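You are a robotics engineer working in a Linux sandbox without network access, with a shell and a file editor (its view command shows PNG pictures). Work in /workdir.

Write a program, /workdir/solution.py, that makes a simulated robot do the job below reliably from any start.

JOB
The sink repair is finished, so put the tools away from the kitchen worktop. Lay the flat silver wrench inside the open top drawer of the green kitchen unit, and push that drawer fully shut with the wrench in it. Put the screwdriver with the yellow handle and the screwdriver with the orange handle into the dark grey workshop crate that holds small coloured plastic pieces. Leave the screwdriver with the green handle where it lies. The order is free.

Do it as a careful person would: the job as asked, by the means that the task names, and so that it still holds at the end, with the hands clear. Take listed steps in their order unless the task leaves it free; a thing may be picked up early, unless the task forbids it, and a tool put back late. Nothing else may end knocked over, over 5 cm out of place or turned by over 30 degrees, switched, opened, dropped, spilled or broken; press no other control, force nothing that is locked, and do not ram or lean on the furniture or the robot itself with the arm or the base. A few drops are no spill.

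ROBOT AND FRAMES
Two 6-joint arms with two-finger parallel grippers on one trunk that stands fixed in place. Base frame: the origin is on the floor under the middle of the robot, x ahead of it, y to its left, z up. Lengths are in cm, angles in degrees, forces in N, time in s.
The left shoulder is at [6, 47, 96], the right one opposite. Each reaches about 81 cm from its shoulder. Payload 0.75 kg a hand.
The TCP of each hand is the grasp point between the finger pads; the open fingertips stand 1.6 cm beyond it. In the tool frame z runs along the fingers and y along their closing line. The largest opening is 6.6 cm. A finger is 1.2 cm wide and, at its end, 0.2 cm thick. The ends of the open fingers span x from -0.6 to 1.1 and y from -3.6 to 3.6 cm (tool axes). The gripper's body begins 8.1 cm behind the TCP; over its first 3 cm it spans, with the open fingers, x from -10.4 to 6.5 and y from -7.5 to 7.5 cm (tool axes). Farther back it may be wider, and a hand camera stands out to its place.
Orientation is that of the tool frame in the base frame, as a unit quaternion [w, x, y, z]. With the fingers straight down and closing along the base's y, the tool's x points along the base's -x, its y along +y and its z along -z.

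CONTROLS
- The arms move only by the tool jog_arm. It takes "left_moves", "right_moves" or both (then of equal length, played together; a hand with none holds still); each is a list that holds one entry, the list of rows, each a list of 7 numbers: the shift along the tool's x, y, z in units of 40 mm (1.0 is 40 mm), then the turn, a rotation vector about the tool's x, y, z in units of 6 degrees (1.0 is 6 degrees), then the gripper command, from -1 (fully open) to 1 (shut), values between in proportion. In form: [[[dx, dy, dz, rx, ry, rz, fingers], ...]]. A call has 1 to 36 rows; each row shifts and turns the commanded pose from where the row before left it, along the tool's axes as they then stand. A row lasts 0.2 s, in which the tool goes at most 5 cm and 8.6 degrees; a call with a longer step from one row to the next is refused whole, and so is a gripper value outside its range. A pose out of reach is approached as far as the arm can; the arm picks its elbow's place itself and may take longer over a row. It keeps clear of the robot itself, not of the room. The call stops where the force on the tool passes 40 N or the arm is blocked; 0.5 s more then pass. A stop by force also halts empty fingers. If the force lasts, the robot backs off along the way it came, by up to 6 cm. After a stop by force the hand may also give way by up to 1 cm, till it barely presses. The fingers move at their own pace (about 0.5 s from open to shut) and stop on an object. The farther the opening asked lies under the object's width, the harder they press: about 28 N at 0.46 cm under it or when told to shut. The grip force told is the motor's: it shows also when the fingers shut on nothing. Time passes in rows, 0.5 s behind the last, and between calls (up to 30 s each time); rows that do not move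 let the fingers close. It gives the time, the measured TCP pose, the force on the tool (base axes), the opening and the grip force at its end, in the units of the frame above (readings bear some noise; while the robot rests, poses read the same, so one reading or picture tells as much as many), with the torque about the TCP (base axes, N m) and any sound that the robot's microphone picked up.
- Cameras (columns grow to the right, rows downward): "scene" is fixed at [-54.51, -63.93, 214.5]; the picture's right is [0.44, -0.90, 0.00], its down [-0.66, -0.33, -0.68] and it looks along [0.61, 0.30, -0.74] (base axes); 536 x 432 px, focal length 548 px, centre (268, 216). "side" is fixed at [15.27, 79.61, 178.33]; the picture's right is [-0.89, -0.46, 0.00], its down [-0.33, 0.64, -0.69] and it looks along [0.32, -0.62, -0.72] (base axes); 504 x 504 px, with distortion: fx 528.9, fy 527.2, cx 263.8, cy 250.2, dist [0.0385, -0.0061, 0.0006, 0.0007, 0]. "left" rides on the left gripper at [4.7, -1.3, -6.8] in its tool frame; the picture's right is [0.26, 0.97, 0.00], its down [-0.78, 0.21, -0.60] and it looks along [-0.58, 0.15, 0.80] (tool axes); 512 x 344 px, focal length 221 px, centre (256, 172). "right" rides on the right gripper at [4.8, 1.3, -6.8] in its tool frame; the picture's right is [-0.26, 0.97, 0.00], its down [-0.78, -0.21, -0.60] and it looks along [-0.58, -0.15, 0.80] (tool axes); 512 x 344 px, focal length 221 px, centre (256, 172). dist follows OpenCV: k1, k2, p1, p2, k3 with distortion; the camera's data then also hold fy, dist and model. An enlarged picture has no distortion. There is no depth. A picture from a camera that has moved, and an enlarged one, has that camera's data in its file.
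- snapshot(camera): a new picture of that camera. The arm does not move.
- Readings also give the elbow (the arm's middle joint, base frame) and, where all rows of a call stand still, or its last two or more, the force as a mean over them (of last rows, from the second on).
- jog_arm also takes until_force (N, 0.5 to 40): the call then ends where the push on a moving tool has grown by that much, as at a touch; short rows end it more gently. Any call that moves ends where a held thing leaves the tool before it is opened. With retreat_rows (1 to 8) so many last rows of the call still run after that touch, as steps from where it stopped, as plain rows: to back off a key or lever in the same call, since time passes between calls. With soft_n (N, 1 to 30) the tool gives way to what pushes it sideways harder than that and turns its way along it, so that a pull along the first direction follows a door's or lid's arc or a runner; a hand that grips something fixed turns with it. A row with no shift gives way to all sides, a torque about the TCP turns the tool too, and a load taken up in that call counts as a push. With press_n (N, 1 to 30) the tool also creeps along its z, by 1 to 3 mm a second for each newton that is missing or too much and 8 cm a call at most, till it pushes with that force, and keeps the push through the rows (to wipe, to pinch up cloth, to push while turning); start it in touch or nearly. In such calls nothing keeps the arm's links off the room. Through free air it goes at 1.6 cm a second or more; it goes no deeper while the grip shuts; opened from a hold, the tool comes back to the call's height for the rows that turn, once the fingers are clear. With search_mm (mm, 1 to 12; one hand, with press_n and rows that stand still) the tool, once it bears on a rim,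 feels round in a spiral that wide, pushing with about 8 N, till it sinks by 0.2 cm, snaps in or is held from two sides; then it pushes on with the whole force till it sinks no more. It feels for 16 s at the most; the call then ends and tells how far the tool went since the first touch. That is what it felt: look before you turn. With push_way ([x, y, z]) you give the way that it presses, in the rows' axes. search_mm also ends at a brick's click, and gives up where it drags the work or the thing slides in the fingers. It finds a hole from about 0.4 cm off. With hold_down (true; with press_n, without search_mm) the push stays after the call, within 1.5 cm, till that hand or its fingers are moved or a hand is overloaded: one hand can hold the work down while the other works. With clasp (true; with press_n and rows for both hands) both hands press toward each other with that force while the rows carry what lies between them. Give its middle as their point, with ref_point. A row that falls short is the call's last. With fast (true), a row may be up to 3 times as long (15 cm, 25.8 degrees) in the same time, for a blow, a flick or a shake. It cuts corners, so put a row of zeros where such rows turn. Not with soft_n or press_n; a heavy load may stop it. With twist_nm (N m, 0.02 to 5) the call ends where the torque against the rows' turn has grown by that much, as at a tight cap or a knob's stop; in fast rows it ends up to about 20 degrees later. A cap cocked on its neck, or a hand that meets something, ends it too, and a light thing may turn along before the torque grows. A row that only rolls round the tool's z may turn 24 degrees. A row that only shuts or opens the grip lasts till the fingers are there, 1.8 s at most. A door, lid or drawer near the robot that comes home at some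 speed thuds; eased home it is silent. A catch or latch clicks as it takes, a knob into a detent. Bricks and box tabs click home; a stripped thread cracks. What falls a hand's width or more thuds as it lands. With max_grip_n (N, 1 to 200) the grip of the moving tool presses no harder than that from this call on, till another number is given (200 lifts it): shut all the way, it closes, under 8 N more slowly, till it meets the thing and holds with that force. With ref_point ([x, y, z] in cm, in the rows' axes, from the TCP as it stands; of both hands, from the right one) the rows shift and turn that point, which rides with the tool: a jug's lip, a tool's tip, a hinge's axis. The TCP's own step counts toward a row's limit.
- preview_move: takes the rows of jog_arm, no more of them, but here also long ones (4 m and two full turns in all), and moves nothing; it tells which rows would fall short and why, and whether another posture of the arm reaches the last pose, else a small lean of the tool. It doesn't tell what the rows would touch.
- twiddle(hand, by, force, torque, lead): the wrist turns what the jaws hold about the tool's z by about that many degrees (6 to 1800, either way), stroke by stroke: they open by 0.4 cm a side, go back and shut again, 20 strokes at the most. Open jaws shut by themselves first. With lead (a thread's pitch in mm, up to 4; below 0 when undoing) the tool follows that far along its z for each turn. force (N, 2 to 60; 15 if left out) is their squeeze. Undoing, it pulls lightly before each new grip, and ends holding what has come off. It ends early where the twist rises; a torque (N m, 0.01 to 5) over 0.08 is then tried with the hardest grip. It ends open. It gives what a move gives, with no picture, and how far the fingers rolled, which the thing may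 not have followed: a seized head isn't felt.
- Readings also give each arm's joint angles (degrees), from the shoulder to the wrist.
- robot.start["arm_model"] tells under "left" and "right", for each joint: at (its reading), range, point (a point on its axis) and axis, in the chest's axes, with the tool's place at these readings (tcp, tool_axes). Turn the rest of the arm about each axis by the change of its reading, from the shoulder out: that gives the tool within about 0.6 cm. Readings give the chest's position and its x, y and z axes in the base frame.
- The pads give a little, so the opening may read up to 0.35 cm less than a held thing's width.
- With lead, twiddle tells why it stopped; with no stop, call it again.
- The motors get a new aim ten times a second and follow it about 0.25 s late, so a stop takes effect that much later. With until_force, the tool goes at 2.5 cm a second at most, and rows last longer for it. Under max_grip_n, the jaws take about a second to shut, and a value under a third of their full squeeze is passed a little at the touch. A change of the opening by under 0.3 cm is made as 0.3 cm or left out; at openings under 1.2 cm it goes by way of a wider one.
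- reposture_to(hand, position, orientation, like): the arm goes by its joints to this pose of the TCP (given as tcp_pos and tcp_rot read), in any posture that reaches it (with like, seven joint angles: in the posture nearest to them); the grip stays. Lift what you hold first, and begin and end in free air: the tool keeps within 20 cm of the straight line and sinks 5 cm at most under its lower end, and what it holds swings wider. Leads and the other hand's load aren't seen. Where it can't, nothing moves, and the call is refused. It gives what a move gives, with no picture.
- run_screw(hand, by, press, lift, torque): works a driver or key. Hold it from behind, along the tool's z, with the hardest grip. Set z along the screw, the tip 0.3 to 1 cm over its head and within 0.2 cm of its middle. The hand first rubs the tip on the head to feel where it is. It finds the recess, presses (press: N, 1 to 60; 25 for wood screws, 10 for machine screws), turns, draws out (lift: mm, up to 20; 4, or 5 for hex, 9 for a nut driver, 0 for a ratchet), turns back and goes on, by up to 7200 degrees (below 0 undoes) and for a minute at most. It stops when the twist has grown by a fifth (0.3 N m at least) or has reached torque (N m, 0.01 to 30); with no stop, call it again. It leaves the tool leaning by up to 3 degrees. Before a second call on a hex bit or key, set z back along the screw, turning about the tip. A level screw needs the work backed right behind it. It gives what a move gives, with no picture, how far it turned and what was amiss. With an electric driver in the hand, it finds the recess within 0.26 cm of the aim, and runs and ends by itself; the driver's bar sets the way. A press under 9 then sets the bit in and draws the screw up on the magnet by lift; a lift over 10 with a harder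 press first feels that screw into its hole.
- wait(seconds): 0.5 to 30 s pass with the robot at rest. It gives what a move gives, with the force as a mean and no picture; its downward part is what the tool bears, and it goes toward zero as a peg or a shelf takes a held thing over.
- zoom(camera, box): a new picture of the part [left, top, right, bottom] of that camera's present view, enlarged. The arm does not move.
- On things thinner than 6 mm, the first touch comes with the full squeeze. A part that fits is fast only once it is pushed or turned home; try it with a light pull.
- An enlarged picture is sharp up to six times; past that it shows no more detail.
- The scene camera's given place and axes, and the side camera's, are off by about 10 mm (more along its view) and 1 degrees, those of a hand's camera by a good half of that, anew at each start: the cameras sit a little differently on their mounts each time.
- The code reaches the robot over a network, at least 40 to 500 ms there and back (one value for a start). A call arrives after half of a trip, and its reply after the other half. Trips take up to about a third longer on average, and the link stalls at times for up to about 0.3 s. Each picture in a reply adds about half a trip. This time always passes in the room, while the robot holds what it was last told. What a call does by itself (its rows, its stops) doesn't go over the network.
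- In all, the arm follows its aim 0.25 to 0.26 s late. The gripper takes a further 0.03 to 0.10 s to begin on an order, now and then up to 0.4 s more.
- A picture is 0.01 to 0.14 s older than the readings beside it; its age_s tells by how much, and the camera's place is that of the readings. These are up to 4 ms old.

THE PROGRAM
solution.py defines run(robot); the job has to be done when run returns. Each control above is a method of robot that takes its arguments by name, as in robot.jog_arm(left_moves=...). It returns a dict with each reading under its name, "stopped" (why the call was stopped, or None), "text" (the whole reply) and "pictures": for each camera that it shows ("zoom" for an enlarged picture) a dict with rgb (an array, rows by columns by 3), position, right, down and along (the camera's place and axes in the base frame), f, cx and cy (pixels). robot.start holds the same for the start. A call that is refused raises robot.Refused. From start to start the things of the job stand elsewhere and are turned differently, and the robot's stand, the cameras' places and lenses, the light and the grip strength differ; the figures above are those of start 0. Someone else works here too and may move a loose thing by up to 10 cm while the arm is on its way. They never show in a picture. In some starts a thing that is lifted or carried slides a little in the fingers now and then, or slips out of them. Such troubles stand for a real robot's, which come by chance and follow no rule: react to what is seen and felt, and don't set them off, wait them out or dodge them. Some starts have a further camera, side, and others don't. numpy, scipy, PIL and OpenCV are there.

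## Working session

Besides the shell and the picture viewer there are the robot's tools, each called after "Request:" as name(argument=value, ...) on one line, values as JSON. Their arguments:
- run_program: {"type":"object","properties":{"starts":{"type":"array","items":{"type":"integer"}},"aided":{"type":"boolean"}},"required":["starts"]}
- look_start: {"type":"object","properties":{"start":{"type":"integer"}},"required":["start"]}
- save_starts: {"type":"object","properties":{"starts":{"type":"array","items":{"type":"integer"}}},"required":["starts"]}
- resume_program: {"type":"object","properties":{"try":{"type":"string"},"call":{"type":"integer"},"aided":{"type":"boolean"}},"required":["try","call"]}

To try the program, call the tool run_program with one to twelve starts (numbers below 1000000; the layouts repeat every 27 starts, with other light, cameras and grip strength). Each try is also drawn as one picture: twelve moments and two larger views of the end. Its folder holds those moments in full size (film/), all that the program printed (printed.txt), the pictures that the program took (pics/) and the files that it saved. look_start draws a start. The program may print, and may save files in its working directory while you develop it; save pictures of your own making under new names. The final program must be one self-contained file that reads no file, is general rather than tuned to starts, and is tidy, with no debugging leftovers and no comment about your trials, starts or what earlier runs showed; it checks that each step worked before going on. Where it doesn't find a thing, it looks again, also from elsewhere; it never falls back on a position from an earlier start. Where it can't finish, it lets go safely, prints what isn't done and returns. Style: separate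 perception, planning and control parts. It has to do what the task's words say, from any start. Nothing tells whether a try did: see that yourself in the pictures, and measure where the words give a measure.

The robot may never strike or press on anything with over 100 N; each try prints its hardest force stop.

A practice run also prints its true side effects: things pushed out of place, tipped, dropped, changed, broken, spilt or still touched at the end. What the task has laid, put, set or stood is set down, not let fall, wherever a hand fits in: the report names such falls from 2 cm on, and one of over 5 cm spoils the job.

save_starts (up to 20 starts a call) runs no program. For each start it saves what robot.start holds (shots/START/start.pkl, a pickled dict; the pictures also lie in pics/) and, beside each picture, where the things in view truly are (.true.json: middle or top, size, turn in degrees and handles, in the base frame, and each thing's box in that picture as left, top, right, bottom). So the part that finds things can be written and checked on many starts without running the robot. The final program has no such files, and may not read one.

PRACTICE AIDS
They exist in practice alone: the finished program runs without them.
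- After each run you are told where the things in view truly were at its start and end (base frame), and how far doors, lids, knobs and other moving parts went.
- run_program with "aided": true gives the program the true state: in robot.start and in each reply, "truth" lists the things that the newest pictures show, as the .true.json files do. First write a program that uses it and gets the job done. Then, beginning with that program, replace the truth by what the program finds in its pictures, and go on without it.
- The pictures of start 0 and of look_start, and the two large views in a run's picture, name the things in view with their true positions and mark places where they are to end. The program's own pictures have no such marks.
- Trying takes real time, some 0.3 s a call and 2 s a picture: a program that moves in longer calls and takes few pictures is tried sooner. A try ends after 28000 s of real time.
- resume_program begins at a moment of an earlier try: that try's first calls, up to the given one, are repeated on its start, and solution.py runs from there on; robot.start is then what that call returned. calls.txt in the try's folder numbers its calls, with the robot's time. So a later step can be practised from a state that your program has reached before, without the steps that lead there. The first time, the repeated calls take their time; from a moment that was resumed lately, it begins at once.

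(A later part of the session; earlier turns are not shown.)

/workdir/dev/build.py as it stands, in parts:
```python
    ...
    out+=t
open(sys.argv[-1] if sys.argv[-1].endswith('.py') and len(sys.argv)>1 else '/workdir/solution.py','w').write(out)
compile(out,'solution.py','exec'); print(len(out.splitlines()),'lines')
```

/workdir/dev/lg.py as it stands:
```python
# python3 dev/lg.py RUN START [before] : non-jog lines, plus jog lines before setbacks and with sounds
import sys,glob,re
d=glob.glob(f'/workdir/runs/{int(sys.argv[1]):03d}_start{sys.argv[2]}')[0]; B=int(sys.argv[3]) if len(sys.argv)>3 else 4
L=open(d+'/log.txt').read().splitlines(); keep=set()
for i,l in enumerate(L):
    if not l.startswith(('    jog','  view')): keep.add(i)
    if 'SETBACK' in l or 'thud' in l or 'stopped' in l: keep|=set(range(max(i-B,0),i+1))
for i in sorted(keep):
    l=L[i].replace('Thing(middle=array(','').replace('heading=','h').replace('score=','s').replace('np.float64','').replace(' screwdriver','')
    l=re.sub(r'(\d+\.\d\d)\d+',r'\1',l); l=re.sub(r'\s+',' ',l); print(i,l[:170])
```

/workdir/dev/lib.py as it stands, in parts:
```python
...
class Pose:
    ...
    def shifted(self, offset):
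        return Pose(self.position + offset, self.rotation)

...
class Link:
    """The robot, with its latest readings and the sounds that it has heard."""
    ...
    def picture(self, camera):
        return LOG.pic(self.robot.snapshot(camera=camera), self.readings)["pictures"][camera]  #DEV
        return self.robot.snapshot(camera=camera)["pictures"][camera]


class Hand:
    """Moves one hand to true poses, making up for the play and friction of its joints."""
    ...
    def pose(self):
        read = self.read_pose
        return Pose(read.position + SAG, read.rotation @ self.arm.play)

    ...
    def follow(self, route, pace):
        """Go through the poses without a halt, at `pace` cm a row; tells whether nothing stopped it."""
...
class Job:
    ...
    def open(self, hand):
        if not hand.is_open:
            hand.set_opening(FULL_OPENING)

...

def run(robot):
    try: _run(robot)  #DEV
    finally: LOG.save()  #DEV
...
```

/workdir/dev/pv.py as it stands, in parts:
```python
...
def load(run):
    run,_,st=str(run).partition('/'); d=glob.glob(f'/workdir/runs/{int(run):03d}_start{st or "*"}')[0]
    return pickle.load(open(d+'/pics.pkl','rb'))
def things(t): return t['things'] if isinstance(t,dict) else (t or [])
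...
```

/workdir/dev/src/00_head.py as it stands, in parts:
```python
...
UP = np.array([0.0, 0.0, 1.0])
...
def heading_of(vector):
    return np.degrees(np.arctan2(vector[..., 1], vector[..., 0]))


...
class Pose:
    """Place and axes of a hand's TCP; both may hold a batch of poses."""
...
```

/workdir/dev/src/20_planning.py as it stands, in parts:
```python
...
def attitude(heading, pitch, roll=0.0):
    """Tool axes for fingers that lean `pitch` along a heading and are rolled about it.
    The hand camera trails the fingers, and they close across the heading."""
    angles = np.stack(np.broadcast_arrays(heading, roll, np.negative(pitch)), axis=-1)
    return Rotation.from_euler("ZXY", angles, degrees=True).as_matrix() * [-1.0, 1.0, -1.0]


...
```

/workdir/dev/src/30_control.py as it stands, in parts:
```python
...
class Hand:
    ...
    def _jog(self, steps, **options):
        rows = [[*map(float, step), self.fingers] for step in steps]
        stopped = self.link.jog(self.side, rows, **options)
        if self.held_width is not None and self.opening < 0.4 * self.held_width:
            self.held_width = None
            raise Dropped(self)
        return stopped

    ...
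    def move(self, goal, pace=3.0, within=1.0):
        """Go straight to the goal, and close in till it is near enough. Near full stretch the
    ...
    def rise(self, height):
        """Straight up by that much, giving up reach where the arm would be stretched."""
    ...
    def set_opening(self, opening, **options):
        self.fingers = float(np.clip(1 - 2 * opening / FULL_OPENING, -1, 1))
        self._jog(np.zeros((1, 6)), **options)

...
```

Request:
run_program(starts=[29,30,41,43,48,49])

```text
start 29: the program ran to its end; ended at 308 s after 190 calls; force stops 0; side effects: none; picture: runs/010_start29/film.png
truly, at the start (base frame, cm): ten millimeter wrench middle [67.9, -44.5, 91.3], turned -66.0 degrees; top kitchen unit drawer inside top [59.8, -72.9, 76.8], turned -90.0 degrees; top kitchen unit drawer middle [53.2, -72.9, 78.7], slid to 32.0 (shut 0.0, open 47.5); screwdriver middle [57.0, -5.3, 92.1], turned 82.0 degrees; scrap crate middle [79.6, 44.9, 97.0], turned -176.0 degrees; screwdriver middle [57.0, 15.7, 92.1], turned 82.0 degrees; failed print middle [63.1, 47.3, 92.6], turned 156.0 degrees; failed print middle [63.0, 52.7, 92.6], turned 6.0 degrees; failed print middle [65.0, 42.8, 92.6], turned 55.0 degrees; failed print middle [67.8, 52.0, 92.6], turned 9.0 degrees
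truly, at the end (base frame, cm): ten millimeter wrench middle [79.6, -64.4, 77.0], turned 178.0 degrees; top kitchen unit drawer middle [85.2, -72.9, 78.7], slid to 0.0 (shut 0.0, open 47.5); screwdriver middle [72.5, 47.0, 94.9], turned -80.0 degrees; scrap crate middle [79.5, 44.8, 97.0], turned -176.0 degrees; screwdriver middle [71.4, 42.5, 93.4], turned 147.0 degrees; failed print middle [63.1, 47.2, 92.6], turned 156.0 degrees; failed print middle [62.9, 52.6, 92.6], turned 6.0 degrees; failed print middle [64.9, 42.7, 92.6], turned 55.0 degrees; failed print middle [67.7, 52.0, 92.6], turned 9.0 degrees; failed print middle [67.2, 34.3, 92.6], turned 125.0 degrees
truly, parts that move: top kitchen unit drawer slides from 0 (shut) to 475 (open) mm: 320 at the start, -0 to 320 on the way, 0 at the end; second kitchen unit drawer slides from 0 (shut) to 475 (open) mm: 0 at the start, 0 to 0 on the way, 0 at the end; toaster lever slides from 0 (shut) to 76 (open) mm: -0 at the start, -0 to -0 on the way, -0 at the end; third kitchen unit drawer slides from 0 (shut) to 475 (open) mm: 0 at the start, 0 to 0 on the way, 0 at the end

start 30: the program ran to its end; ended at 508 s after 331 calls; force stops 4, the hardest at 40 N; side effects: driver on the floor; picture: runs/010_start30/film.png
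truly, at the start (base frame, cm): ten millimeter wrench middle [73.0, -39.7, 91.3], turned 40.0 degrees; top kitchen unit drawer inside top [59.8, -72.9, 76.8], turned -90.0 degrees; top kitchen unit drawer middle [53.2, -72.9, 78.7], slid to 32.0 (shut 0.0, open 47.5); screwdriver middle [57.0, -5.3, 92.1], turned 82.0 degrees; scrap crate middle [79.2, 40.3, 97.2], turned -8.0 degrees; screwdriver middle [57.0, 15.7, 92.1], turned 82.0 degrees; failed print middle [65.9, 48.6, 92.7], turned 75.0 degrees; failed print middle [65.6, 53.4, 92.7], turned -12.0 degrees; failed print middle [65.9, 41.9, 92.8], turned 152.0 degrees; failed print middle [63.9, 32.9, 92.9], turned 72.0 degrees
truly, at the end (base frame, cm): ten millimeter wrench middle [81.3, -69.9, 77.0], turned 1.0 degrees; top kitchen unit drawer middle [85.2, -72.9, 78.7], slid to 0.0 (shut 0.0, open 47.5); screwdriver middle [72.4, 48.0, 94.7], turned 47.0 degrees; scrap crate middle [79.2, 40.3, 97.2], turned -8.0 degrees; screwdriver middle [55.3, 25.9, 1.1], turned 37.0 degrees; failed print middle [66.0, 48.6, 92.7], turned 75.0 degrees; failed print middle [65.6, 53.4, 92.7], turned -12.0 degrees; failed print middle [65.9, 41.9, 92.8], turned 152.0 degrees; failed print middle [63.9, 32.9, 92.9], turned 72.0 degrees; failed print middle [69.7, 45.4, 92.8], turned -4.0 degrees
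truly, parts that move: top kitchen unit drawer slides from 0 (shut) to 475 (open) mm: 320 at the start, 0 to 320.3 on the way, 0 at the end; toaster browning dial turns from 0 (shut) to 250 (open) degrees: 100 at the start, 100 to 100 on the way, 100 at the end; second kitchen unit drawer slides from 0 (shut) to 475 (open) mm: 0 at the start, 0 to 0 on the way, 0 at the end; third kitchen unit drawer slides from 0 (shut) to 475 (open) mm: 0 at the start, 0 to 0 on the way, 0 at the end; toaster lever slides from 0 (shut) to 76 (open) mm: -0 at the start, -0 to -0 on the way, -0 at the end
While trying to put the orange screwdriver into the crate: it slipped out of the fingers.
While trying to put the orange screwdriver into the crate: the orange screwdriver is not to be seen.
While trying to put the orange screwdriver into the crate: the orange screwdriver is not to be seen.
While trying to put the orange screwdriver into the crate: the orange screwdriver is not to be seen.
Not done: put the orange screwdriver into the crate.

start 41: the program ran to its end; ended at 551 s after 277 calls; force stops 2, the hardest at 40 N; side effects: driver on the floor; picture: runs/010_start41/film.png
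truly, at the start (base frame, cm): ten millimeter wrench middle [71.3, -38.1, 91.3], turned -163.0 degrees; top kitchen unit drawer inside top [54.8, -72.9, 76.8], turned -90.0 degrees; top kitchen unit drawer middle [48.2, -72.9, 78.7], slid to 32.0 (shut 0.0, open 47.5); screwdriver middle [52.0, -5.3, 92.1], turned 82.0 degrees; scrap crate middle [78.5, 48.6, 97.0], turned 178.0 degrees; screwdriver middle [52.0, 15.7, 92.1], turned 82.0 degrees; failed print middle [62.3, 52.5, 92.6], turned 151.0 degrees; failed print middle [63.8, 47.8, 92.6], turned 50.0 degrees; failed print middle [62.7, 57.9, 92.6], turned 1.0 degrees; failed print middle [65.2, 39.2, 92.6], turned 120.0 degrees
truly, at the end (base frame, cm): ten millimeter wrench middle [75.6, -69.6, 77.0], turned 178.0 degrees; top kitchen unit drawer middle [80.2, -72.9, 78.7], slid to -0.0 (shut 0.0, open 47.5); screwdriver middle [31.5, 17.3, 1.1], turned -97.0 degrees; scrap crate middle [78.5, 48.6, 97.0], turned 178.0 degrees; screwdriver middle [69.2, 43.4, 92.6], turned 119.0 degrees; failed print middle [62.3, 52.5, 92.6], turned 151.0 degrees; failed print middle [63.8, 47.8, 92.6], turned 50.0 degrees; failed print middle [62.7, 57.9, 92.6], turned 1.0 degrees; failed print middle [65.3, 39.0, 92.6], turned 119.0 degrees; failed print middle [67.4, 56.8, 92.6], turned 4.0 degrees
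truly, parts that move: top kitchen unit drawer slides from 0 (shut) to 475 (open) mm: 320 at the start, 0 to 320 on the way, -0 at the end; toaster browning dial turns from 0 (shut) to 250 (open) degrees: 100 at the start, 100 to 100 on the way, 100 at the end; second kitchen unit drawer slides from 0 (shut) to 475 (open) mm: 0 at the start, 0 to 0 on the way, 0 at the end; third kitchen unit drawer slides from 0 (shut) to 475 (open) mm: 0 at the start, 0 to 0 on the way, 0 at the end; toaster lever slides from 0 (shut) to 76 (open) mm: -0 at the start, -0 to -0 on the way, -0 at the end
While trying to put the yellow screwdriver into the crate: it slipped out of the fingers.
While trying to put the yellow screwdriver into the crate: the yellow screwdriver is not to be seen.
While trying to put the yellow screwdriver into the crate: the yellow screwdriver is not to be seen.
While trying to put the yellow screwdriver into the crate: the yellow screwdriver is not to be seen.
Not done: put the yellow screwdriver into the crate.

start 43: the program ran to its end; ended at 277 s after 191 calls; force stops 0; side effects: none; picture: runs/010_start43/film.png
truly, at the start (base frame, cm): ten millimeter wrench middle [63.6, -36.6, 91.3], turned -125.0 degrees; top kitchen unit drawer inside top [54.8, -72.9, 76.8], turned -90.0 degrees; top kitchen unit drawer middle [48.2, -72.9, 78.7], slid to 32.0 (shut 0.0, open 47.5); screwdriver middle [52.0, -5.3, 92.1], turned 82.0 degrees; scrap crate middle [80.7, 49.2, 97.0], turned 1.0 degrees; screwdriver middle [52.0, 15.7, 92.1], turned 82.0 degrees; failed print middle [66.3, 55.4, 92.6], turned 84.0 degrees; failed print middle [67.3, 48.8, 92.6], turned 161.0 degrees; failed print middle [66.7, 39.6, 92.6],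 turned 80.0 degrees; failed print middle [65.2, 60.1, 92.6], turned -3.0 degrees
truly, at the end (base frame, cm): ten millimeter wrench middle [76.5, -64.1, 77.0], turned -179.0 degrees; top kitchen unit drawer middle [80.2, -72.9, 78.7], slid to 0.0 (shut 0.0, open 47.5); screwdriver middle [72.3, 56.2, 93.6], turned -98.0 degrees; scrap crate middle [80.6, 49.0, 97.0], turned 1.0 degrees; screwdriver middle [72.2, 50.1, 92.6], turned 74.0 degrees; failed print middle [67.3, 48.6, 92.6], turned 161.0 degrees; failed print middle [66.3, 55.3, 92.6], turned 84.0 degrees; failed print middle [66.7, 39.5, 92.6], turned 80.0 degrees; failed print middle [65.1, 60.0, 92.6], turned -3.0 degrees
truly, parts that move: top kitchen unit drawer slides from 0 (shut) to 475 (open) mm: 320 at the start, 0 to 320.2 on the way, 0 at the end; toaster cancel button slides from 0 (shut) to 2 (open) mm: -0 at the start, -0 to -0 on the way, -0 at the end; toaster browning dial turns from 0 (shut) to 250 (open) degrees: 100 at the start, 100 to 100 on the way, 100 at the end; second kitchen unit drawer slides from 0 (shut) to 475 (open) mm: 0 at the start, 0 to 0 on the way, 0 at the end; third kitchen unit drawer slides from 0 (shut) to 475 (open) mm: 0 at the start, 0 to 0 on the way, 0 at the end; toaster lever slides from 0 (shut) to 76 (open) mm: -0 at the start, -0 to -0 on the way, -0 at the end

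start 48: the program ran to its end; ended at 353 s after 256 calls; force stops 0; side effects: none; picture: runs/010_start48/film.png
truly, at the start (base frame, cm): ten millimeter wrench middle [74.9, -36.0, 91.5], turned 176.0 degrees; top kitchen unit drawer inside top [54.8, -72.8, 76.8], turned -90.0 degrees; top kitchen unit drawer middle [48.2, -72.8, 78.7], slid to 32.0 (shut 0.0, open 47.5); screwdriver middle [52.0, -5.3, 92.1], turned 82.0 degrees; scrap crate middle [75.6, 39.5, 97.2], turned 173.0 degrees; screwdriver middle [52.0, 15.7, 92.1], turned 82.0 degrees; failed print middle [65.3, 48.7, 92.7], turned -2.0 degrees; failed print middle [67.9, 41.7, 92.8], turned -24.0 degrees
truly, at the end (base frame, cm): ten millimeter wrench middle [78.4, -36.4, 91.5], turned 170.0 degrees; top kitchen unit drawer inside top [54.8, -72.8, 76.8], turned -90.0 degrees; top kitchen unit drawer middle [48.2, -72.8, 78.7], slid to 32.0 (shut 0.0, open 47.5); screwdriver middle [66.9, 36.1, 93.7], turned 148.0 degrees; scrap crate middle [75.6, 39.5, 97.2], turned 173.0 degrees; screwdriver middle [68.5, 39.1, 93.5], turned 152.0 degrees; failed print middle [60.7, 50.2, 92.7], turned -5.0 degrees; failed print middle [60.8, 40.1, 92.8], turned 44.0 degrees; failed print middle [61.5, 31.4, 92.9], turned 114.0 degrees; failed print middle [65.3, 48.7, 92.7], turned -2.0 degrees; failed print middle [68.0, 42.1, 92.8], turned -22.0 degrees
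truly, parts that move: top kitchen unit drawer slides from 0 (shut) to 475 (open) mm: 320 at the start, 320 to 320 on the way, 320 at the end; toaster cancel button slides from 0 (shut) to 2 (open) mm: -0 at the start, -0 to -0 on the way, -0 at the end
While trying to lay the wrench in the drawer: the fingers missed the wrench.
While trying to lay the wrench in the drawer: the fingers missed the wrench.
While trying to lay the wrench in the drawer: the fingers missed the wrench.
While trying to lay the wrench in the drawer: the wrench is not to be seen.
Not done: lay the wrench in the drawer.

start 49: the program ran to its end; ended at 308 s after 202 calls; force stops 0; side effects: none; picture: runs/010_start49/film.png
truly, at the start (base frame, cm): ten millimeter wrench middle [65.3, -36.6, 91.3], turned -167.0 degrees; top kitchen unit drawer inside top [54.8, -72.8, 76.8], turned -90.0 degrees; top kitchen unit drawer middle [48.2, -72.8, 78.7], slid to 32.0 (shut 0.0, open 47.5); screwdriver middle [52.0, -5.3, 92.1], turned 82.0 degrees; scrap crate middle [79.5, 47.0, 97.0], turned -178.0 degrees; screwdriver middle [52.0, 15.7, 92.1], turned 82.0 degrees; failed print middle [63.0, 49.8, 92.6], turned 155.0 degrees; failed print middle [63.0, 55.2, 92.6], turned 5.0 degrees; failed print middle [64.8, 45.2, 92.6], turned 54.0 degrees; failed print middle [66.9, 36.7, 92.6], turned 124.0 degrees; failed print middle [67.8, 54.4, 92.6], turned 8.0 degrees
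truly, at the end (base frame, cm): ten millimeter wrench middle [76.7, -69.1, 77.0], turned -179.0 degrees; top kitchen unit drawer middle [80.2, -72.8, 78.7], slid to -0.0 (shut 0.0, open 47.5); screwdriver middle [71.6, 48.2, 94.9], turned 98.0 degrees; scrap crate middle [79.4, 47.0, 97.0], turned -178.0 degrees; screwdriver middle [70.5, 46.0, 93.4], turned 150.0 degrees; failed print middle [62.9, 49.8, 92.6], turned 155.0 degrees; failed print middle [62.9, 55.2, 92.6], turned 5.0 degrees; failed print middle [64.7, 45.3, 92.6], turned 54.0 degrees; failed print middle [66.8, 36.8, 92.6], turned 124.0 degrees; failed print middle [67.7, 54.4, 92.6], turned 8.0 degrees
truly, parts that move: top kitchen unit drawer slides from 0 (shut) to 475 (open) mm: 320 at the start, 0 to 320.3 on the way, -0 at the end; toaster cancel button slides from 0 (shut) to 2 (open) mm: -0 at the start, -0 to -0 on the way, -0 at the end; toaster browning dial turns from 0 (shut) to 250 (open) degrees: 100 at the start, 100 to 100 on the way, 100 at the end; toaster lever slides from 0 (shut) to 76 (open) mm: -0 at the start, -0 to -0 on the way, -0 at the end; third kitchen unit drawer slides from 0 (shut) to 475 (open) mm: 0 at the start, 0 to 0 on the way, 0 at the end
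```

```bash
cd /workdir; for s in 30 41; do echo "== $s"; n=$(grep -n "SETBACK it slipped" runs/010_start$s/log.txt | head -1 | cut -d: -f1); sed -n "$((n-16)),$((n+1))p" runs/010_start$s/log.txt | sed 's/Thing(middle=array(//; s/np.float64//g' | cut -c1-330; done; python3 dev/lg.py 10 48 3 | head -50
```

```text
== 30
    jog 126.00 l 2  [61.59, 16.51, 93.67] F [5.7, -4.9, 5.2] w 5.22 res 6.4 
    jog 127.20 l 3 {'press_n': 3} [61.61, 16.57, 93.1] F [4.0, -2.8, 6.7] w 5.22 res 6.6 
    jog 128.40 l 3 {'press_n': 3} [61.63, 16.56, 92.63] F [4.0, -3.5, 5.9] w 5.22 res 6.7 
    jog 129.70 l 3 {'press_n': 3} [61.65, 16.54, 92.5] F [2.1, -3.8, 10.9] w 5.22 res 6.8 
    jog 130.90 l 3 {'press_n': 3} [61.65, 16.54, 92.49] F [4.2, -6.4, 9.4] w 5.22 res 6.8 
    jog 132.10 l 3 {'press_n': 3} [61.64, 16.54, 92.49] F [3.5, -4.4, 8.5] w 5.22 res 6.8 
touch [ 0.08 -0.04 -0.5 ]
    jog 133.60 l 1  [61.64, 16.56, 92.5] F [-5.8, 4.0, 3.5] w 2.15 res 6.8 
    jog 134.70 l 2  [61.64, 16.56, 92.5] F [-4.3, 4.2, 4.2] w 2.15 res 6.8 
grip 2.15
    jog 135.80 l 2  [61.43, 16.69, 92.55] F [-13.4, 9.6, -3.3] w 2.15 res 6.7 
    jog 136.80 l 2  [61.45, 16.67, 92.84] F [-8.9, 8.1, -6.4] w 2.15 res 6.5 
    jog 137.80 l 2  [61.66, 16.59, 93.19] F [7.8, -6.2, -5.8] w 2.15 res 6.4 
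    jog 138.80 l 2  [61.65, 16.53, 93.59] F [3.2, -1.8, -10.0] w 2.15 res 6.4 
carry [ 64.96  21.82 110.3 ] [ 74.89  37.69 110.3 ]
    jog 141.00 l 16  [63.3, 19.06, 102.43] F [-6.6, 4.8, -3.2] w 0.00 res 5.2 ['heard: thud', 'stopped in row 5 (left hand): the held thing left the tool; the commanded pose is now the measured one']
SETBACK it slipped out of the fingers
===== put the orange screwdriver into the crate
== 41
    jog 225.20 r 3  [56.03, -5.28, 95.75] F [-13.3, -13.9, 0.1] w 5.21 res 3.5 
    jog 226.90 r 4  [56.34, -5.18, 94.49] F [4.3, 5.4, 6.2] w 5.21 res 3.8 
    jog 228.40 r 2  [56.28, -5.35, 93.97] F [1.8, 1.7, 5.0] w 5.21 res 3.9 
    jog 229.90 r 3 {'press_n': 3} [56.2, -5.51, 93.2] F [3.2, 4.7, 7.3] w 5.21 res 4.2 
    jog 231.40 r 3 {'press_n': 3} [56.24, -5.49, 92.76] F [1.6, 3.4, 8.8] w 5.21 res 4.3 
    jog 233.00 r 3 {'press_n': 3} [56.24, -5.48, 92.75] F [-0.2, 2.6, 9.4] w 5.21 res 4.3 
    jog 234.50 r 3 {'press_n': 3} [56.23, -5.48, 92.74] F [-1.0, 2.2, 8.6] w 5.22 res 4.3 
touch [ 0.05 -0.06 -0.32]
    jog 235.80 r 1  [56.29, -5.54, 92.7] F [4.7, 6.6, 8.0] w 2.15 res 4.3 
    jog 237.10 r 2  [56.3, -5.54, 92.7] F [3.4, 4.8, 8.8] w 2.15 res 4.4 
grip 2.15
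    jog 238.50 r 2  [56.14, -5.62, 92.74] F [-8.9, -9.9, -2.0] w 2.15 res 4.2 
    jog 239.80 r 2  [56.15, -5.5, 93.36] F [-11.1, -12.1, -6.5] w 2.15 res 4.0 
    jog 241.10 r 2  [56.44, -5.56, 93.7] F [18.0, 19.7, 0.9] w 2.15 res 3.9 
carry [59.53 -3.02 95.54] [59.42 -0.32 95.54]
    jog 243.70 r 6  [59.53, -0.85, 97.62] F [-3.3, -3.2, -1.1] w 0.00 res 2.9 ['heard: thud, thud', 'stopped in row 6 (right hand): the held thing left the tool; the commanded pose is now the measured one']
SETBACK it slipped out of the fingers
===== put the yellow screwdriver into the crate
0 ===== find the worktop
1 survey 55.70 0.46 [75.91, 39.43, 91. ]), h(-7.55), s(0.90))
8 ===== lay the wrench in the drawer
11 search open drawer [ 37.7 -59.99 87.6 ] Drawer(front=(27.57), middle=(-73.87)) 0.98
12 drawer Drawer(front=(27.57), middle=(-73.87))
15 search wrench [ 59.21 -32.08 91.3 ] [ 74.77, -35.77, 91.3 ]), h(88.26), s(0.68)) 0.69
18 grasp wrench [ 74.99, -35.64, 91.3 ]), h(86.04), s(0.71)) pitch 42.00 skew -30.00 cost 27.21 [ 74.11 -37.59 92.67]
23 hover saw [ 75. , -32.44, 91.3 ]), h(84.23), s(0.69)) [3.19 0.21 0. ] 0.70
26 search wrench [ 74.99 -35.64 91.3 ] [ 74.86, -35.75, 91.3 ]), h(89.16), s(0.70)) 0.71
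27 grasp wrench [ 74.86, -35.75, 91.3 ]), h(89.16), s(0.70)) pitch 42.00 skew -35.00 cost 30.14 [ 74.01 -36.67 92.67]
31 hover saw [ 74.34, -37.87, 91.3 ]), h(84.19), s(0.64)) [-2.13 0.49 0. ] 0.64
32 drawer placement 4.99 90 [ 43.44 -65.88 0. ] 4.86
41 touch [ 0.06 0.12 -0.18]
42  jog 42.40 r 1 [73.81, -36.62, 92.89] F [22.2, -0.8, 3.3] w 0.00 res 1.2 
43  jog 43.40 r 2 [73.81, -36.61, 92.87] F [20.8, -0.6, 3.3] w 0.00 res 1.2 
44 SETBACK the fingers missed the wrench
48 ===== lay the wrench in the drawer
52 search wrench [ 63.8 -32.89 91. ] [ 75.74, -35.74, 91.3 ]), h(-88.60), s(0.67)) 0.68
56 grasp wrench [ 75.78, -35.78, 91.3 ]), h(88.16), s(0.71)) pitch 42.00 skew -40.00 cost 34.27 [ 74.93 -36.63 92.63]
59 hover saw [ 75.39, -36.9 , 91.3 ]), h(-89.61), s(0.65)) [-1.13 0.36 0. ] 0.65
60 drawer placement 5.05 90 [ 43.44 -65.88 0. ] 4.86
71 touch [ 0.06 0.11 -0.14]
72  jog 71.70 r 1 [74.67, -36.41, 93.22] F [5.7, -0.2, 4.0] w 0.00 res 1.6 
73  jog 72.70 r 2 [74.67, -36.41, 93.2] F [4.6, 0.0, 4.0] w 0.00 res 1.6 
74 SETBACK the fingers missed the wrench
78 ===== lay the wrench in the drawer
82 search wrench [ 63.8 -32.89 91. ] None 0.62
86 search wrench [ 63.8 -51.69 91. ] None 0.39
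89 search wrench [ 63.8 -14.1 91. ] None 0.59
92 search wrench [63.8 4.7 91. ] None 0.44
95 search wrench [ 63.8 -32.89 91. ] None 0.50
98 search wrench [ 63.8 -51.69 91. ] None 0.50
101 search wrench [ 63.8 -14.1 91. ] None 0.62
104 search wrench [63.8 4.7 91. ] None 0.43
108 search wrench [ 63.8 -32.89 91. ] [ 77.53, -35.58, 91.3 ]), h(78.58), s(0.68)) 0.69
112 grasp wrench [ 77.51, -35.62, 91.3 ]), h(78.95), s(0.75)) pitch 42.00 skew -40.00 cost 37.88 [ 76.27 -37.27 92.67]
115 hover saw [ 76.22, -37.62, 91.3 ]), h(79.00), s(0.76)) [-2.21 0.89 0. ] 0.77
116 drawer placement 5.58 90 [ 43.19 -65.88 0. ] 4.61
127 touch [ 0.07 0.1 -0.11]
128  jog 128.70 r 1 [75.77, -36.02, 93.23] F [-3.6, -0.2, 0.1] w 0.00 res 1.1 
129  jog 129.70 r 2 [75.77, -36.02, 93.22] F [-4.2, -0.3, 0.2] w 0.00 res 1.1 
130 SETBACK the fingers missed the wrench
134 ===== lay the wrench in the drawer
138 search wrench [ 63.3 -32.89 91. ] None 0.53
142 search wrench [ 63.3 -51.69 91. ] None 0.40
145 search wrench [ 63.3 -14.1 91. ] None 0.63
148 search wrench [63.3 4.7 91. ] None 0.42
151 search wrench [ 63.3 -32.89 91. ] None 0.49
154 search wrench [ 63.3 -51.69 91. ] None 0.45
157 search wrench [ 63.3 -14.1 91. ] None 0.60
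```

```bash
cd /workdir; ls runs/010_start41 runs/010_start41/film; grep -n "" runs/010_start41/calls.txt | sed -n '150,160p' | cut -c1-200; python3 - <<'E'
import pickle
for s in (30,41,48):
    P,V=pickle.load(open(f'/workdir/runs/010_start{s}/pics.pkl','rb'))
    print([(i,p[0][:8],list(p[1])[0][0]) for i,p in enumerate(P)][:34])
E
grep -l "left the tool" runs/*/log.txt; grep -h -B1 "left the tool" runs/008*/log.txt | cut -c1-220
```

```text
runs/010_start41:
calls.txt
film
film.png
log.txt
pics
pics.pkl
printed.txt
solution.py

runs/010_start41/film:
00_0s.png
01_29s.png
02_66s.png
03_88s.png
04_128s.png
05_173s.png
06_227s.png
07_297s.png
08_389s.png
09_445s.png
10_497s.png
11_551s.png
150:150 292.2 s jog_arm
151:151 292.6 s snapshot
152:152 296.6 s jog_arm
153:153 297.1 s snapshot
154:154 300.3 s jog_arm
155:155 300.7 s snapshot
156:156 304.8 s jog_arm
157:157 306.1 s jog_arm
158:158 306.5 s snapshot
159:159 309.9 s jog_arm
160:160 310.3 s snapshot
[(0, '', 's'), (1, 'survey', 's'), (2, 'survey', 'l'), (3, 'survey', 'r'), (4, 'drawer', 'r'), (5, 'locate w', 's'), (6, 'locate w', 'r'), (7, 'hover wr', 'r'), (8, 'check wr', 'r'), (9, 'shut', 'r'), (10, 'shut', 's'), (11, 'locate o', 'l'), (12, 'locate o', 's'), (13, 'crate', 'l'), (14, 'hover or', 'l'), (15, 'watch', 's'), (16, 'watch', 's'), (17, 'locate o', 's'), (18, 'locate o', 'l'), (19, 'locate o', 'l'), (20, 'locate o', 'l'), (21, 'locate o', 'l'), (22, 'locate o', 'l'), (23, 'locate o', 'l'), (24, 'locate o', 'l'), (25, 'locate o', 'l'), (26, 'locate o', 'l'), (27, 'locate o', 'l'), (28, 'locate o', 'l'), (29, 'locate o', 'l'), (30, 'locate o', 'l'), (31, 'locate o', 'l'), (32, 'locate o', 'l'), (33, 'locate o', 'l')]
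[(0, '', 's'), (1, 'survey', 's'), (2, 'survey', 'l'), (3, 'survey', 'r'), (4, 'drawer', 'r'), (5, 'locate w', 's'), (6, 'locate w', 'r'), (7, 'hover wr', 'r'), (8, 'check wr', 'r'), (9, 'shut', 'r'), (10, 'shut', 's'), (11, 'locate o', 'l'), (12, 'locate o', 's'), (13, 'crate', 'l'), (14, 'hover or', 'l'), (15, 'watch', 's'), (16, 'watch', 's'), (17, 'check or', 'l'), (18, 'check or', 's'), (19, 'locate y', 'l'), (20, 'locate y', 'r'), (21, 'hover ye', 'r'), (22, 'hover ye', 's'), (23, 'locate y', 's'), (24, 'locate y', 'l'), (25, 'locate y', 'l'), (26, 'locate y', 'l'), (27, 'locate y', 'l'), (28, 'locate y', 'l'), (29, 'locate y', 'l'), (30, 'locate y', 'l'), (31, 'locate y', 'l'), (32, 'locate y', 'l'), (33, 'locate y', 'l')]
[(0, '', 's'), (1, 'survey', 's'), (2, 'survey', 'l'), (3, 'survey', 'r'), (4, 'drawer', 'r'), (5, 'locate w', 's'), (6, 'locate w', 'r'), (7, 'locate w', 'r'), (8, 'hover wr', 'r'), (9, 'locate w', 'r'), (10, 'hover wr', 'r'), (11, 'locate w', 's'), (12, 'locate w', 'r'), (13, 'locate w', 'r'), (14, 'hover wr', 'r'), (15, 'locate w', 's'), (16, 'locate w', 'r'), (17, 'locate w', 'r'), (18, 'locate w', 'r'), (19, 'locate w', 'r'), (20, 'locate w', 'r'), (21, 'locate w', 'r'), (22, 'locate w', 'r'), (23, 'locate w', 'r'), (24, 'locate w', 'r'), (25, 'locate w', 'r'), (26, 'hover wr', 'r'), (27, 'locate w', 's'), (28, 'locate w', 'r'), (29, 'locate w', 'r'), (30, 'locate w', 'r'), (31, 'locate w', 'r'), (32, 'locate w', 'r'), (33, 'locate w', 'r')]
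runs/008_start1/log.txt
runs/008_start21/log.txt
runs/008_start4/log.txt
runs/010_start30/log.txt
runs/010_start41/log.txt
    jog 33.60 r 3  [62.2, -42.77, 97.21] F [-13.4, -0.7, -3.2] w 1.30 
    jog 39.10 r 27  [58.81, -63.37, 98.0] F [8.5, -2.5, 4.2] w 0.00 ['heard: thud', 'stopped in row 22 (right hand): the held thing left the tool; the commanded pose is now the measured one']
--
crate placement 0.66 [69.74 35.36 93.42]
    jog 277.80 l 8  [59.12, 19.3, 104.02] F [-4.6, 2.5, -3.5] w 0.00 ['heard: thud', 'stopped in row 6 (left hand): the held thing left the tool; the commanded pose is now the measured one']
--
relay [52.41 -0.04 92.87]
    jog 284.60 r 4  [53.48, -1.8, 94.88] F [13.4, 18.7, 5.1] w 0.00 ['stopped in row 1 (right hand): the held thing left the tool; the commanded pose is now the measured one']
```

```bash
cd /workdir; grep -E " 23[5-9]\.| 24[0-4]\." runs/010_start41/calls.txt; grep -E " 13[3-9]\.| 14[0-2]\." runs/010_start30/calls.txt; cat > dev/exp.py <<'E'
# python3 dev/exp.py FILE : solution.py = dev build + the run() in FILE (for resumed experiments)
import sys
lib=open('/workdir/dev/lib.py').read()
open('/workdir/solution.py','w').write(lib[:lib.index('def run(robot):')]+open(sys.argv[1]).read())
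E
cat > /tmp/e1.py <<'E'
def run(robot):
    np.set_printoptions(precision=1,suppress=True)
    link=Link(robot); h=Hand(link,'right'); h.fingers=1.; h.held_width=h.opening
    p=h.pose; print('start',p.position)
    try:
        for dx,dy,dz in((0,0,1.2),(3,0,1.5),(5,0,2),(6,0,4),(6,0,6),(6,0,8),(6,0,10),(6,0,12),(6,0,14)):
            h.follow([p.shifted(np.array([dx-.25*dz,dy,dz]))],1.5); print(link.readings['clock'],h.pose.position,h.opening)
            link.picture('right')
    except Dropped:
        print('dropped',h.pose.position,[l for l in link.readings['text'].split('\n') if 'heard' in l or 'stopped' in l]); link.picture('right')
E
python3 dev/exp.py /tmp/e1.py; python3 - <<'E'
import pickle
st=pickle.load(open('/workdir/shots/14/start.pkl','rb')); print(st.keys())
E
```

```text
124 235.8 s jog_arm
125 237.1 s jog_arm
126 238.5 s jog_arm
127 239.8 s jog_arm
128 241.1 s jog_arm
129 243.7 s jog_arm
86 133.6 s jog_arm
87 134.7 s jog_arm
88 135.8 s jog_arm
89 136.8 s jog_arm
90 137.8 s jog_arm
91 138.8 s jog_arm
92 141.0 s jog_arm
dict_keys(['stopped', 'text', 'clock', 'left_tcp_pos', 'left_tcp_rot', 'left_contact_force', 'left_torque', 'left_width', 'left_grasp_force', 'left_joint angles', 'left_elbow', 'right_tcp_pos', 'right_tcp_rot', 'right_contact_force', 'right_torque', 'right_width', 'right_grasp_force', 'right_joint angles', 'right_elbow', 'chest position', 'chest axes', 'pictures', 'arm_model'])
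```

```bash
cd /workdir; grep -B1 "^grip" runs/010_start49/log.txt | cut -c1-100; for t in $(grep -B1 "^grip" runs/010_start49/log.txt | awk '/jog/{printf "%.1f\n",$2}'); do grep " $t s" runs/010_start49/calls.txt; done; cat > /tmp/e1.py <<'E'
def run(robot):
    np.set_printoptions(precision=1,suppress=True)
    print(sorted(robot.start)[:3],'arm_model' in robot.start)
    link=Link(robot); h=Hand(link,'right'); h.fingers=1.
    p=h.pose; print('start',p.position)
    h.move(p.shifted(1.5*UP),1.0,.8)
    h.move(Pose(np.array([59.5,-2,97.2]),p.rotation),2.,.6); print(h.pose.position,h.opening)
    h.set_opening(3.0); h._jog(np.zeros((5,6))); print([l for l in link.readings['text'].split('\n') if 'heard' in l])
E
python3 dev/exp.py /tmp/e1.py
```

```text
    jog 43.40 r 2  [65.5, -36.42, 92.55] F [13.7, 7.1, 9.2] w 1.29 res 3.1 
grip 1.29
--
    jog 139.20 l 2  [56.74, 16.58, 92.62] F [-0.1, 1.2, 7.4] w 2.13 res 10.5 
grip 2.13
--
    jog 216.70 r 2  [56.47, -5.78, 92.63] F [0.0, 3.7, 11.7] w 2.15 res 4.4 
grip 2.15
--
    jog 270.90 l 2  [58.28, 2.21, 92.7] F [-5.1, 4.5, 4.8] w 2.19 res 2.6 
grip 2.19
30 43.4 s jog_arm
87 139.2 s jog_arm
141 216.7 s jog_arm
176 270.9 s jog_arm
```

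Request:
resume_program(try="runs/010_start49", call=141)

```text
start 49: the program ran to its end; ended at 226 s after 9 calls; force stops 0; side effects: screwdriver was let fall 4 cm into its place; picture: runs/011_start49/film.png
truly, at the start (base frame, cm): ten millimeter wrench middle [65.3, -36.6, 91.3], turned -167.0 degrees; top kitchen unit drawer inside top [54.8, -72.8, 76.8], turned -90.0 degrees; top kitchen unit drawer middle [48.2, -72.8, 78.7], slid to 32.0 (shut 0.0, open 47.5); screwdriver middle [52.0, -5.3, 92.1], turned 82.0 degrees; scrap crate middle [79.5, 47.0, 97.0], turned -178.0 degrees; screwdriver middle [52.0, 15.7, 92.1], turned 82.0 degrees; failed print middle [63.0, 49.8, 92.6], turned 155.0 degrees; failed print middle [63.0, 55.2, 92.6], turned 5.0 degrees; failed print middle [64.8, 45.2, 92.6], turned 54.0 degrees; failed print middle [66.9, 36.7, 92.6], turned 124.0 degrees; failed print middle [67.8, 54.4, 92.6], turned 8.0 degrees
truly, at the end (base frame, cm): ten millimeter wrench middle [76.7, -69.1, 77.0], turned -179.0 degrees; top kitchen unit drawer middle [80.2, -72.8, 78.7], slid to -0.0 (shut 0.0, open 47.5); screwdriver middle [55.9, -4.1, 92.1], turned 94.0 degrees; scrap crate middle [79.4, 47.0, 97.0], turned -178.0 degrees; screwdriver middle [70.5, 46.0, 93.4], turned 150.0 degrees; failed print middle [62.9, 49.8, 92.6], turned 155.0 degrees; failed print middle [62.9, 55.2, 92.6], turned 5.0 degrees; failed print middle [64.7, 45.3, 92.6], turned 54.0 degrees; failed print middle [66.8, 36.8, 92.6], turned 124.0 degrees; failed print middle [67.7, 54.4, 92.6], turned 8.0 degrees; failed print middle [76.8, 35.8, 92.6], turned -20.0 degrees; failed print middle [72.7, 38.9, 92.6], turned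 -55.0 degrees
truly, parts that move: top kitchen unit drawer slides from 0 (shut) to 475 (open) mm: 320 at the start, 0 to 320.3 on the way, -0 at the end; toaster cancel button slides from 0 (shut) to 2 (open) mm: -0 at the start, -0 to -0 on the way, -0 at the end; toaster browning dial turns from 0 (shut) to 250 (open) degrees: 100 at the start, 100 to 100 on the way, 100 at the end; second kitchen unit drawer slides from 0 (shut) to 475 (open) mm: 0 at the start, 0 to 0 on the way, 0 at the end; toaster lever slides from 0 (shut) to 76 (open) mm: -0 at the start, -0 to -0 on the way, -0 at the end; third kitchen unit drawer slides from 0 (shut) to 475 (open) mm: 0 at the start, 0 to 0 on the way, 0 at the end
['arm_model', 'chest axes', 'chest position'] True
start [56.5 -5.8 92.2]
[58.8 -3.1 97. ] 2.15
[]
```

```bash
cd /workdir; python3 - <<'E'
import pickle,sys,numpy as np
sys.path.insert(0,'dev'); import pv, lib as S
from scipy.spatial.transform import Rotation as R
np.set_printoptions(precision=1,suppress=True)
for run,t0,name,side in(('8/1',39.1,'wrench','right'),('8/4',284.6,'screwdriver','right'),('8/21',277.8,'screwdriver','left')):
    P,V=pv.load(run); print(run)
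    for i,(tag,pics,tr,rd) in enumerate(P):
        if t0-35<rd['clock']<t0+12:
            w,x,y,z=rd[side+'_tcp_rot']; M=R.from_quat([x,y,z,w]).as_matrix()
            print(' ',i,rd['clock'],tag,list(pics)[0],np.array(rd[side+'_tcp_pos']),'z',M[:,2].round(2).tolist(),[(t['centre'],t['yaw']) for t in pv.things(tr) if name in t['name']])
E
grep -B8 "left the tool" runs/008_start4/log.txt | cut -c1-130;  grep -B5 "left the tool" runs/008_start1/log.txt | cut -c1-130
```

```text
8/1
  3 5.6 survey right [ 44.7 -46.8 125.9] z [0.84, 0.0, -0.54] [([62.3, -42.7, 91.3], -20.0)]
  4 10.8 drawer right [ 21.7 -61.3 121. ] z [0.08, -0.04, -1.0] [([62.3, -42.7, 91.3], -20.0)]
  5 10.8 locate wrench scene [ 21.7 -61.3 121. ] z [0.08, -0.04, -1.0] [([62.3, -42.7, 91.3], -20.0)]
  6 14.6 locate wrench right [ 51.2 -43.9 111.6] z [0.15, 0.02, -0.99] [([62.3, -42.7, 91.3], -20.0)]
  7 17.7 hover wrench right [ 61.9 -44.1  97. ] z [0.08, 0.24, -0.97] [([62.3, -42.7, 91.3], -20.0)]
  8 27.7 touch wrench right [ 62.2 -43.   92.8] z [0.09, 0.25, -0.96] [([62.3, -42.7, 91.3], -20.0)]
  9 44.6 drawer right [ 22.  -66.1 121. ] z [0.08, -0.05, -1.0] [([48.8, -67.8, 77.0], 34.0)]
  10 44.6 locate wrench scene [ 22.  -66.1 121. ] z [0.08, -0.05, -1.0] [([48.8, -67.8, 77.0], 34.0)]
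  11 49.0 locate wrench right [ 53.2 -35.8 111.2] z [0.21, 0.04, -0.98] [([48.8, -67.8, 77.0], 34.0)]
  12 51.0 locate wrench right [ 52.5 -21.1 109.3] z [0.29, 0.16, -0.94] [([48.8, -67.8, 77.0], 34.0)]
8/4
  34 252.4 locate yellow screwdriver right [ 55.8  -0.7 102.1] z [0.57, 0.49, -0.66] [([48.3, -0.2, 92.1], 77.0), ([65.3, 29.0, 92.6], -80.0)]
  35 257.4 locate yellow screwdriver right [ 49.4 -35.8 111.7] z [0.12, 0.02, -0.99] [([48.3, -0.2, 92.1], 77.0), ([65.3, 29.0, 92.6], -80.0), ([77.3, -66.0, 92.1], 180.0)]
  36 260.7 locate yellow screwdriver right [ 48.5 -21.  110. ] z [0.24, 0.11, -0.96] [([48.3, -0.2, 92.1], 77.0), ([65.3, 29.0, 92.6], -80.0)]
  37 262.7 locate yellow screwdriver right [ 43.5 -11.8 110.6] z [0.24, 0.18, -0.95] [([48.3, -0.2, 92.1], 77.0), ([65.3, 29.0, 92.6], -80.0)]
  38 265.5 hover yellow screwdriver right [50.3 -1.2 97. ] z [0.59, -0.01, -0.81] [([48.3, -0.2, 92.1], 77.0), ([65.3, 29.0, 92.6], -80.0)]
  39 275.3 touch yellow screwdriver right [53.4 -1.8 93. ] z [0.66, -0.01, -0.76] [([48.3, -0.2, 92.1], 77.0), ([65.3, 29.0, 92.6], -80.0)]
  40 290.6 crate left [53.1 -2.1 99.2] z [0.65, -0.01, -0.76] [([48.5, 0.4, 92.1], 86.0), ([65.3, 29.0, 92.6], -80.0)]
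8/21
  34 245.6 crate left [ 50.5  42.5 120.6] z [0.42, -0.02, -0.91] [([52.0, -5.3, 92.1], 82.0), ([52.0, 15.7, 92.1], 82.0)]
  35 245.6 locate orange screwdriver scene [ 50.5  42.5 120.6] z [0.42, -0.02, -0.91] [([52.0, -5.3, 92.1], 82.0), ([52.0, 15.7, 92.1], 82.0)]
  36 248.5 locate orange screwdriver left [ 52.9  35.8 110.8] z [0.23, -0.02, -0.97] [([52.0, -5.3, 92.1], 82.0), ([52.0, 15.7, 92.1], 82.0)]
  37 252.2 locate orange screwdriver left [ 46.1  22.4 111. ] z [0.2, -0.07, -0.98] [([52.0, -5.3, 92.1], 82.0), ([52.0, 15.7, 92.1], 82.0)]
  38 256.4 hover orange screwdriver left [56.1 16.1 97.2] z [0.47, 0.05, -0.88] [([52.0, -5.3, 92.1], 82.0), ([52.0, 15.7, 92.1], 82.0)]
  39 267.3 touch orange screwdriver left [57.5 15.9 92.8] z [0.51, 0.06, -0.86] [([52.0, -5.3, 92.1], 82.0), ([52.0, 15.7, 92.1], 82.0)]
  40 284.8 crate left [ 50.5  42.5 121. ] z [0.49, -0.01, -0.87] [([52.0, -5.3, 92.1], 82.0), ([20.0, -1.9, 5.7], 24.0)]
  41 284.8 locate orange screwdriver scene [ 50.5  42.5 121. ] z [0.49, -0.01, -0.87] [([52.0, -5.3, 92.1], 82.0), ([20.0, -1.9, 5.7], 24.0)]
  42 288.8 locate orange screwdriver left [ 52.6  35.8 110.6] z [0.22, -0.01, -0.97] [([52.0, -5.3, 92.1], 82.0), ([20.0, -1.9, 5.7], 24.0)]
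touch [ 0.06  0.07 -0.11]
  view 39 touch yellow screwdriver right play [-2.55 -2.89 -2.35] mount [ 3.55  1.08 -6.18]
touch saw Thing(middle=array([54.77, -1.93, 92.08]), heading=np.float64(-10.48832589747974), score=np.float64(0.5653723657043976))
    jog 276.60 r 1  [53.44, -1.89, 92.85] F [-15.6, -19.3, 0.9] w 2.15 
    jog 277.60 r 2  [53.44, -1.89, 92.85] F [-13.0, -18.4, 1.0] w 2.15 
    jog 278.60 r 2  [53.28, -2.01, 93.23] F [-15.5, -19.6, -5.9] w 2.15 
    jog 279.60 r 2  [53.46, -1.81, 94.84] F [-12.0, -15.5, 1.2] w 1.00 
relay [52.41 -0.04 92.87]
    jog 284.60 r 4  [53.48, -1.8, 94.88] F [13.4, 18.7, 5.1] w 0.00 ['stopped in row 1 (right hand): the held thing left the tool;
    jog 29.10 r 1  [62.15, -42.85, 92.79] F [5.0, -1.3, 11.4] w 1.30 
    jog 30.20 r 2  [62.15, -42.85, 92.79] F [5.1, -1.6, 10.4] w 1.30 
    jog 31.30 r 2  [61.96, -42.91, 93.89] F [-28.4, -0.5, -5.2] w 1.30 
    jog 32.20 r 1  [62.13, -42.83, 94.61] F [-27.8, 1.1, -6.3] w 1.30 
    jog 33.60 r 3  [62.2, -42.77, 97.21] F [-13.4, -0.7, -3.2] w 1.30 
    jog 39.10 r 27  [58.81, -63.37, 98.0] F [8.5, -2.5, 4.2] w 0.00 ['heard: thud', 'stopped in row 22 (right hand): the held thin
```

```bash
cd /workdir; pip list 2>/dev/null | head -30; cat > dev/mk.py <<'E'
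# python3 dev/mk.py SIDE "x,y,z,heading,pitch,roll;..." [pace]: resumed carry through these poses
import sys,subprocess
open('/tmp/e1.py','w').write(f'''
def run(robot):
    np.set_printoptions(precision=1,suppress=True)
    link=Link(robot); h=Hand(link,{sys.argv[1]!r}); h.fingers=1.; h.held_width=h.opening
    p=h.pose; f=p.rotation[:,2]; h0=heading_of(f); p0=np.degrees(np.arccos(-f[2])); fix=attitude(h0,p0).T@p.rotation
    print('start',p.position,round(h0),round(p0))
    try:
        h.rise(1.5)
        for leg in {sys.argv[2]!r}.split('|'):
            route=[]
            for s in leg.split(';'):
                v=[float(a) for a in s.split(',')]; route.append(Pose(np.array(v[:3]),attitude(h0+v[3],p0+v[4],v[5])@fix))
            h.follow(route,{sys.argv[3] if len(sys.argv)>3 else 2.5}); print(link.readings['clock'],h.pose.position,h.opening,link.readings['stopped'])
    except Dropped:
        print('dropped',link.readings['clock'],h.pose.position,round(heading_of(h.pose.rotation[:,2])),[l[:40] for l in link.readings['text'].split('\\n') if 'heard' in l or 'stopped' in l]); h._jog(np.zeros((5,6)))
''')
subprocess.run(['python3','dev/exp.py','/tmp/e1.py'])
E
python3 dev/mk.py right "62.5,-5,95,0,0,0;62.5,-5,97,0,0,0|62,-8,100,0,0,0|61,-10,104,0,0,0"
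```

```text
(no output)
```

Request:
resume_program(try="runs/010_start41", call=125)

```text
start 41: the program ran to its end; ended at 246 s after 5 calls; force stops 2, the hardest at 40 N; side effects: screwdriver was let fall 4 cm into its place; picture: runs/012_start41/film.png
truly, at the start (base frame, cm): ten millimeter wrench middle [71.3, -38.1, 91.3], turned -163.0 degrees; top kitchen unit drawer inside top [54.8, -72.9, 76.8], turned -90.0 degrees; top kitchen unit drawer middle [48.2, -72.9, 78.7], slid to 32.0 (shut 0.0, open 47.5); screwdriver middle [52.0, -5.3, 92.1], turned 82.0 degrees; scrap crate middle [78.5, 48.6, 97.0], turned 178.0 degrees; screwdriver middle [52.0, 15.7, 92.1], turned 82.0 degrees; failed print middle [62.3, 52.5, 92.6], turned 151.0 degrees; failed print middle [63.8, 47.8, 92.6], turned 50.0 degrees; failed print middle [62.7, 57.9, 92.6], turned 1.0 degrees; failed print middle [65.2, 39.2, 92.6], turned 120.0 degrees
truly, at the end (base frame, cm): ten millimeter wrench middle [75.6, -69.6, 77.0], turned 178.0 degrees; top kitchen unit drawer middle [80.2, -72.9, 78.7], slid to -0.0 (shut 0.0, open 47.5); screwdriver middle [57.5, -4.4, 92.1], turned 6.0 degrees; scrap crate middle [78.5, 48.6, 97.0], turned 178.0 degrees; screwdriver middle [69.2, 43.4, 92.6], turned 119.0 degrees; failed print middle [62.3, 52.5, 92.6], turned 151.0 degrees; failed print middle [63.8, 47.8, 92.6], turned 50.0 degrees; failed print middle [62.7, 57.9, 92.6], turned 1.0 degrees; failed print middle [65.3, 39.0, 92.6], turned 119.0 degrees; failed print middle [67.4, 56.8, 92.6], turned 4.0 degrees; failed print middle [70.7, 50.1, 92.6], turned -19.0 degrees; failed print middle [75.1, 37.6, 92.6], turned -24.0 degrees
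truly, parts that move: top kitchen unit drawer slides from 0 (shut) to 475 (open) mm: 320 at the start, 0 to 320 on the way, -0 at the end; toaster browning dial turns from 0 (shut) to 250 (open) degrees: 100 at the start, 100 to 100 on the way, 100 at the end; second kitchen unit drawer slides from 0 (shut) to 475 (open) mm: 0 at the start, 0 to 0 on the way, 0 at the end; third kitchen unit drawer slides from 0 (shut) to 475 (open) mm: 0 at the start, 0 to 0 on the way, 0 at the end; toaster lever slides from 0 (shut) to 76 (open) mm: -0 at the start, -0 to -0 on the way, -0 at the end
start [56.3 -5.5 92.3] 3 42
dropped 243.4 [61.4 -5.  96.2] 4 ['stopped in row 4 (right hand): the held ']
```

```bash
cd /workdir; python3 dev/mk.py left "67,16.5,94.2,0,0,0|67,16.5,101,-5,3,0;66.5,17,110,-10,10,0;72,33,110,-10,5,0"
```

```text
(no output)
```

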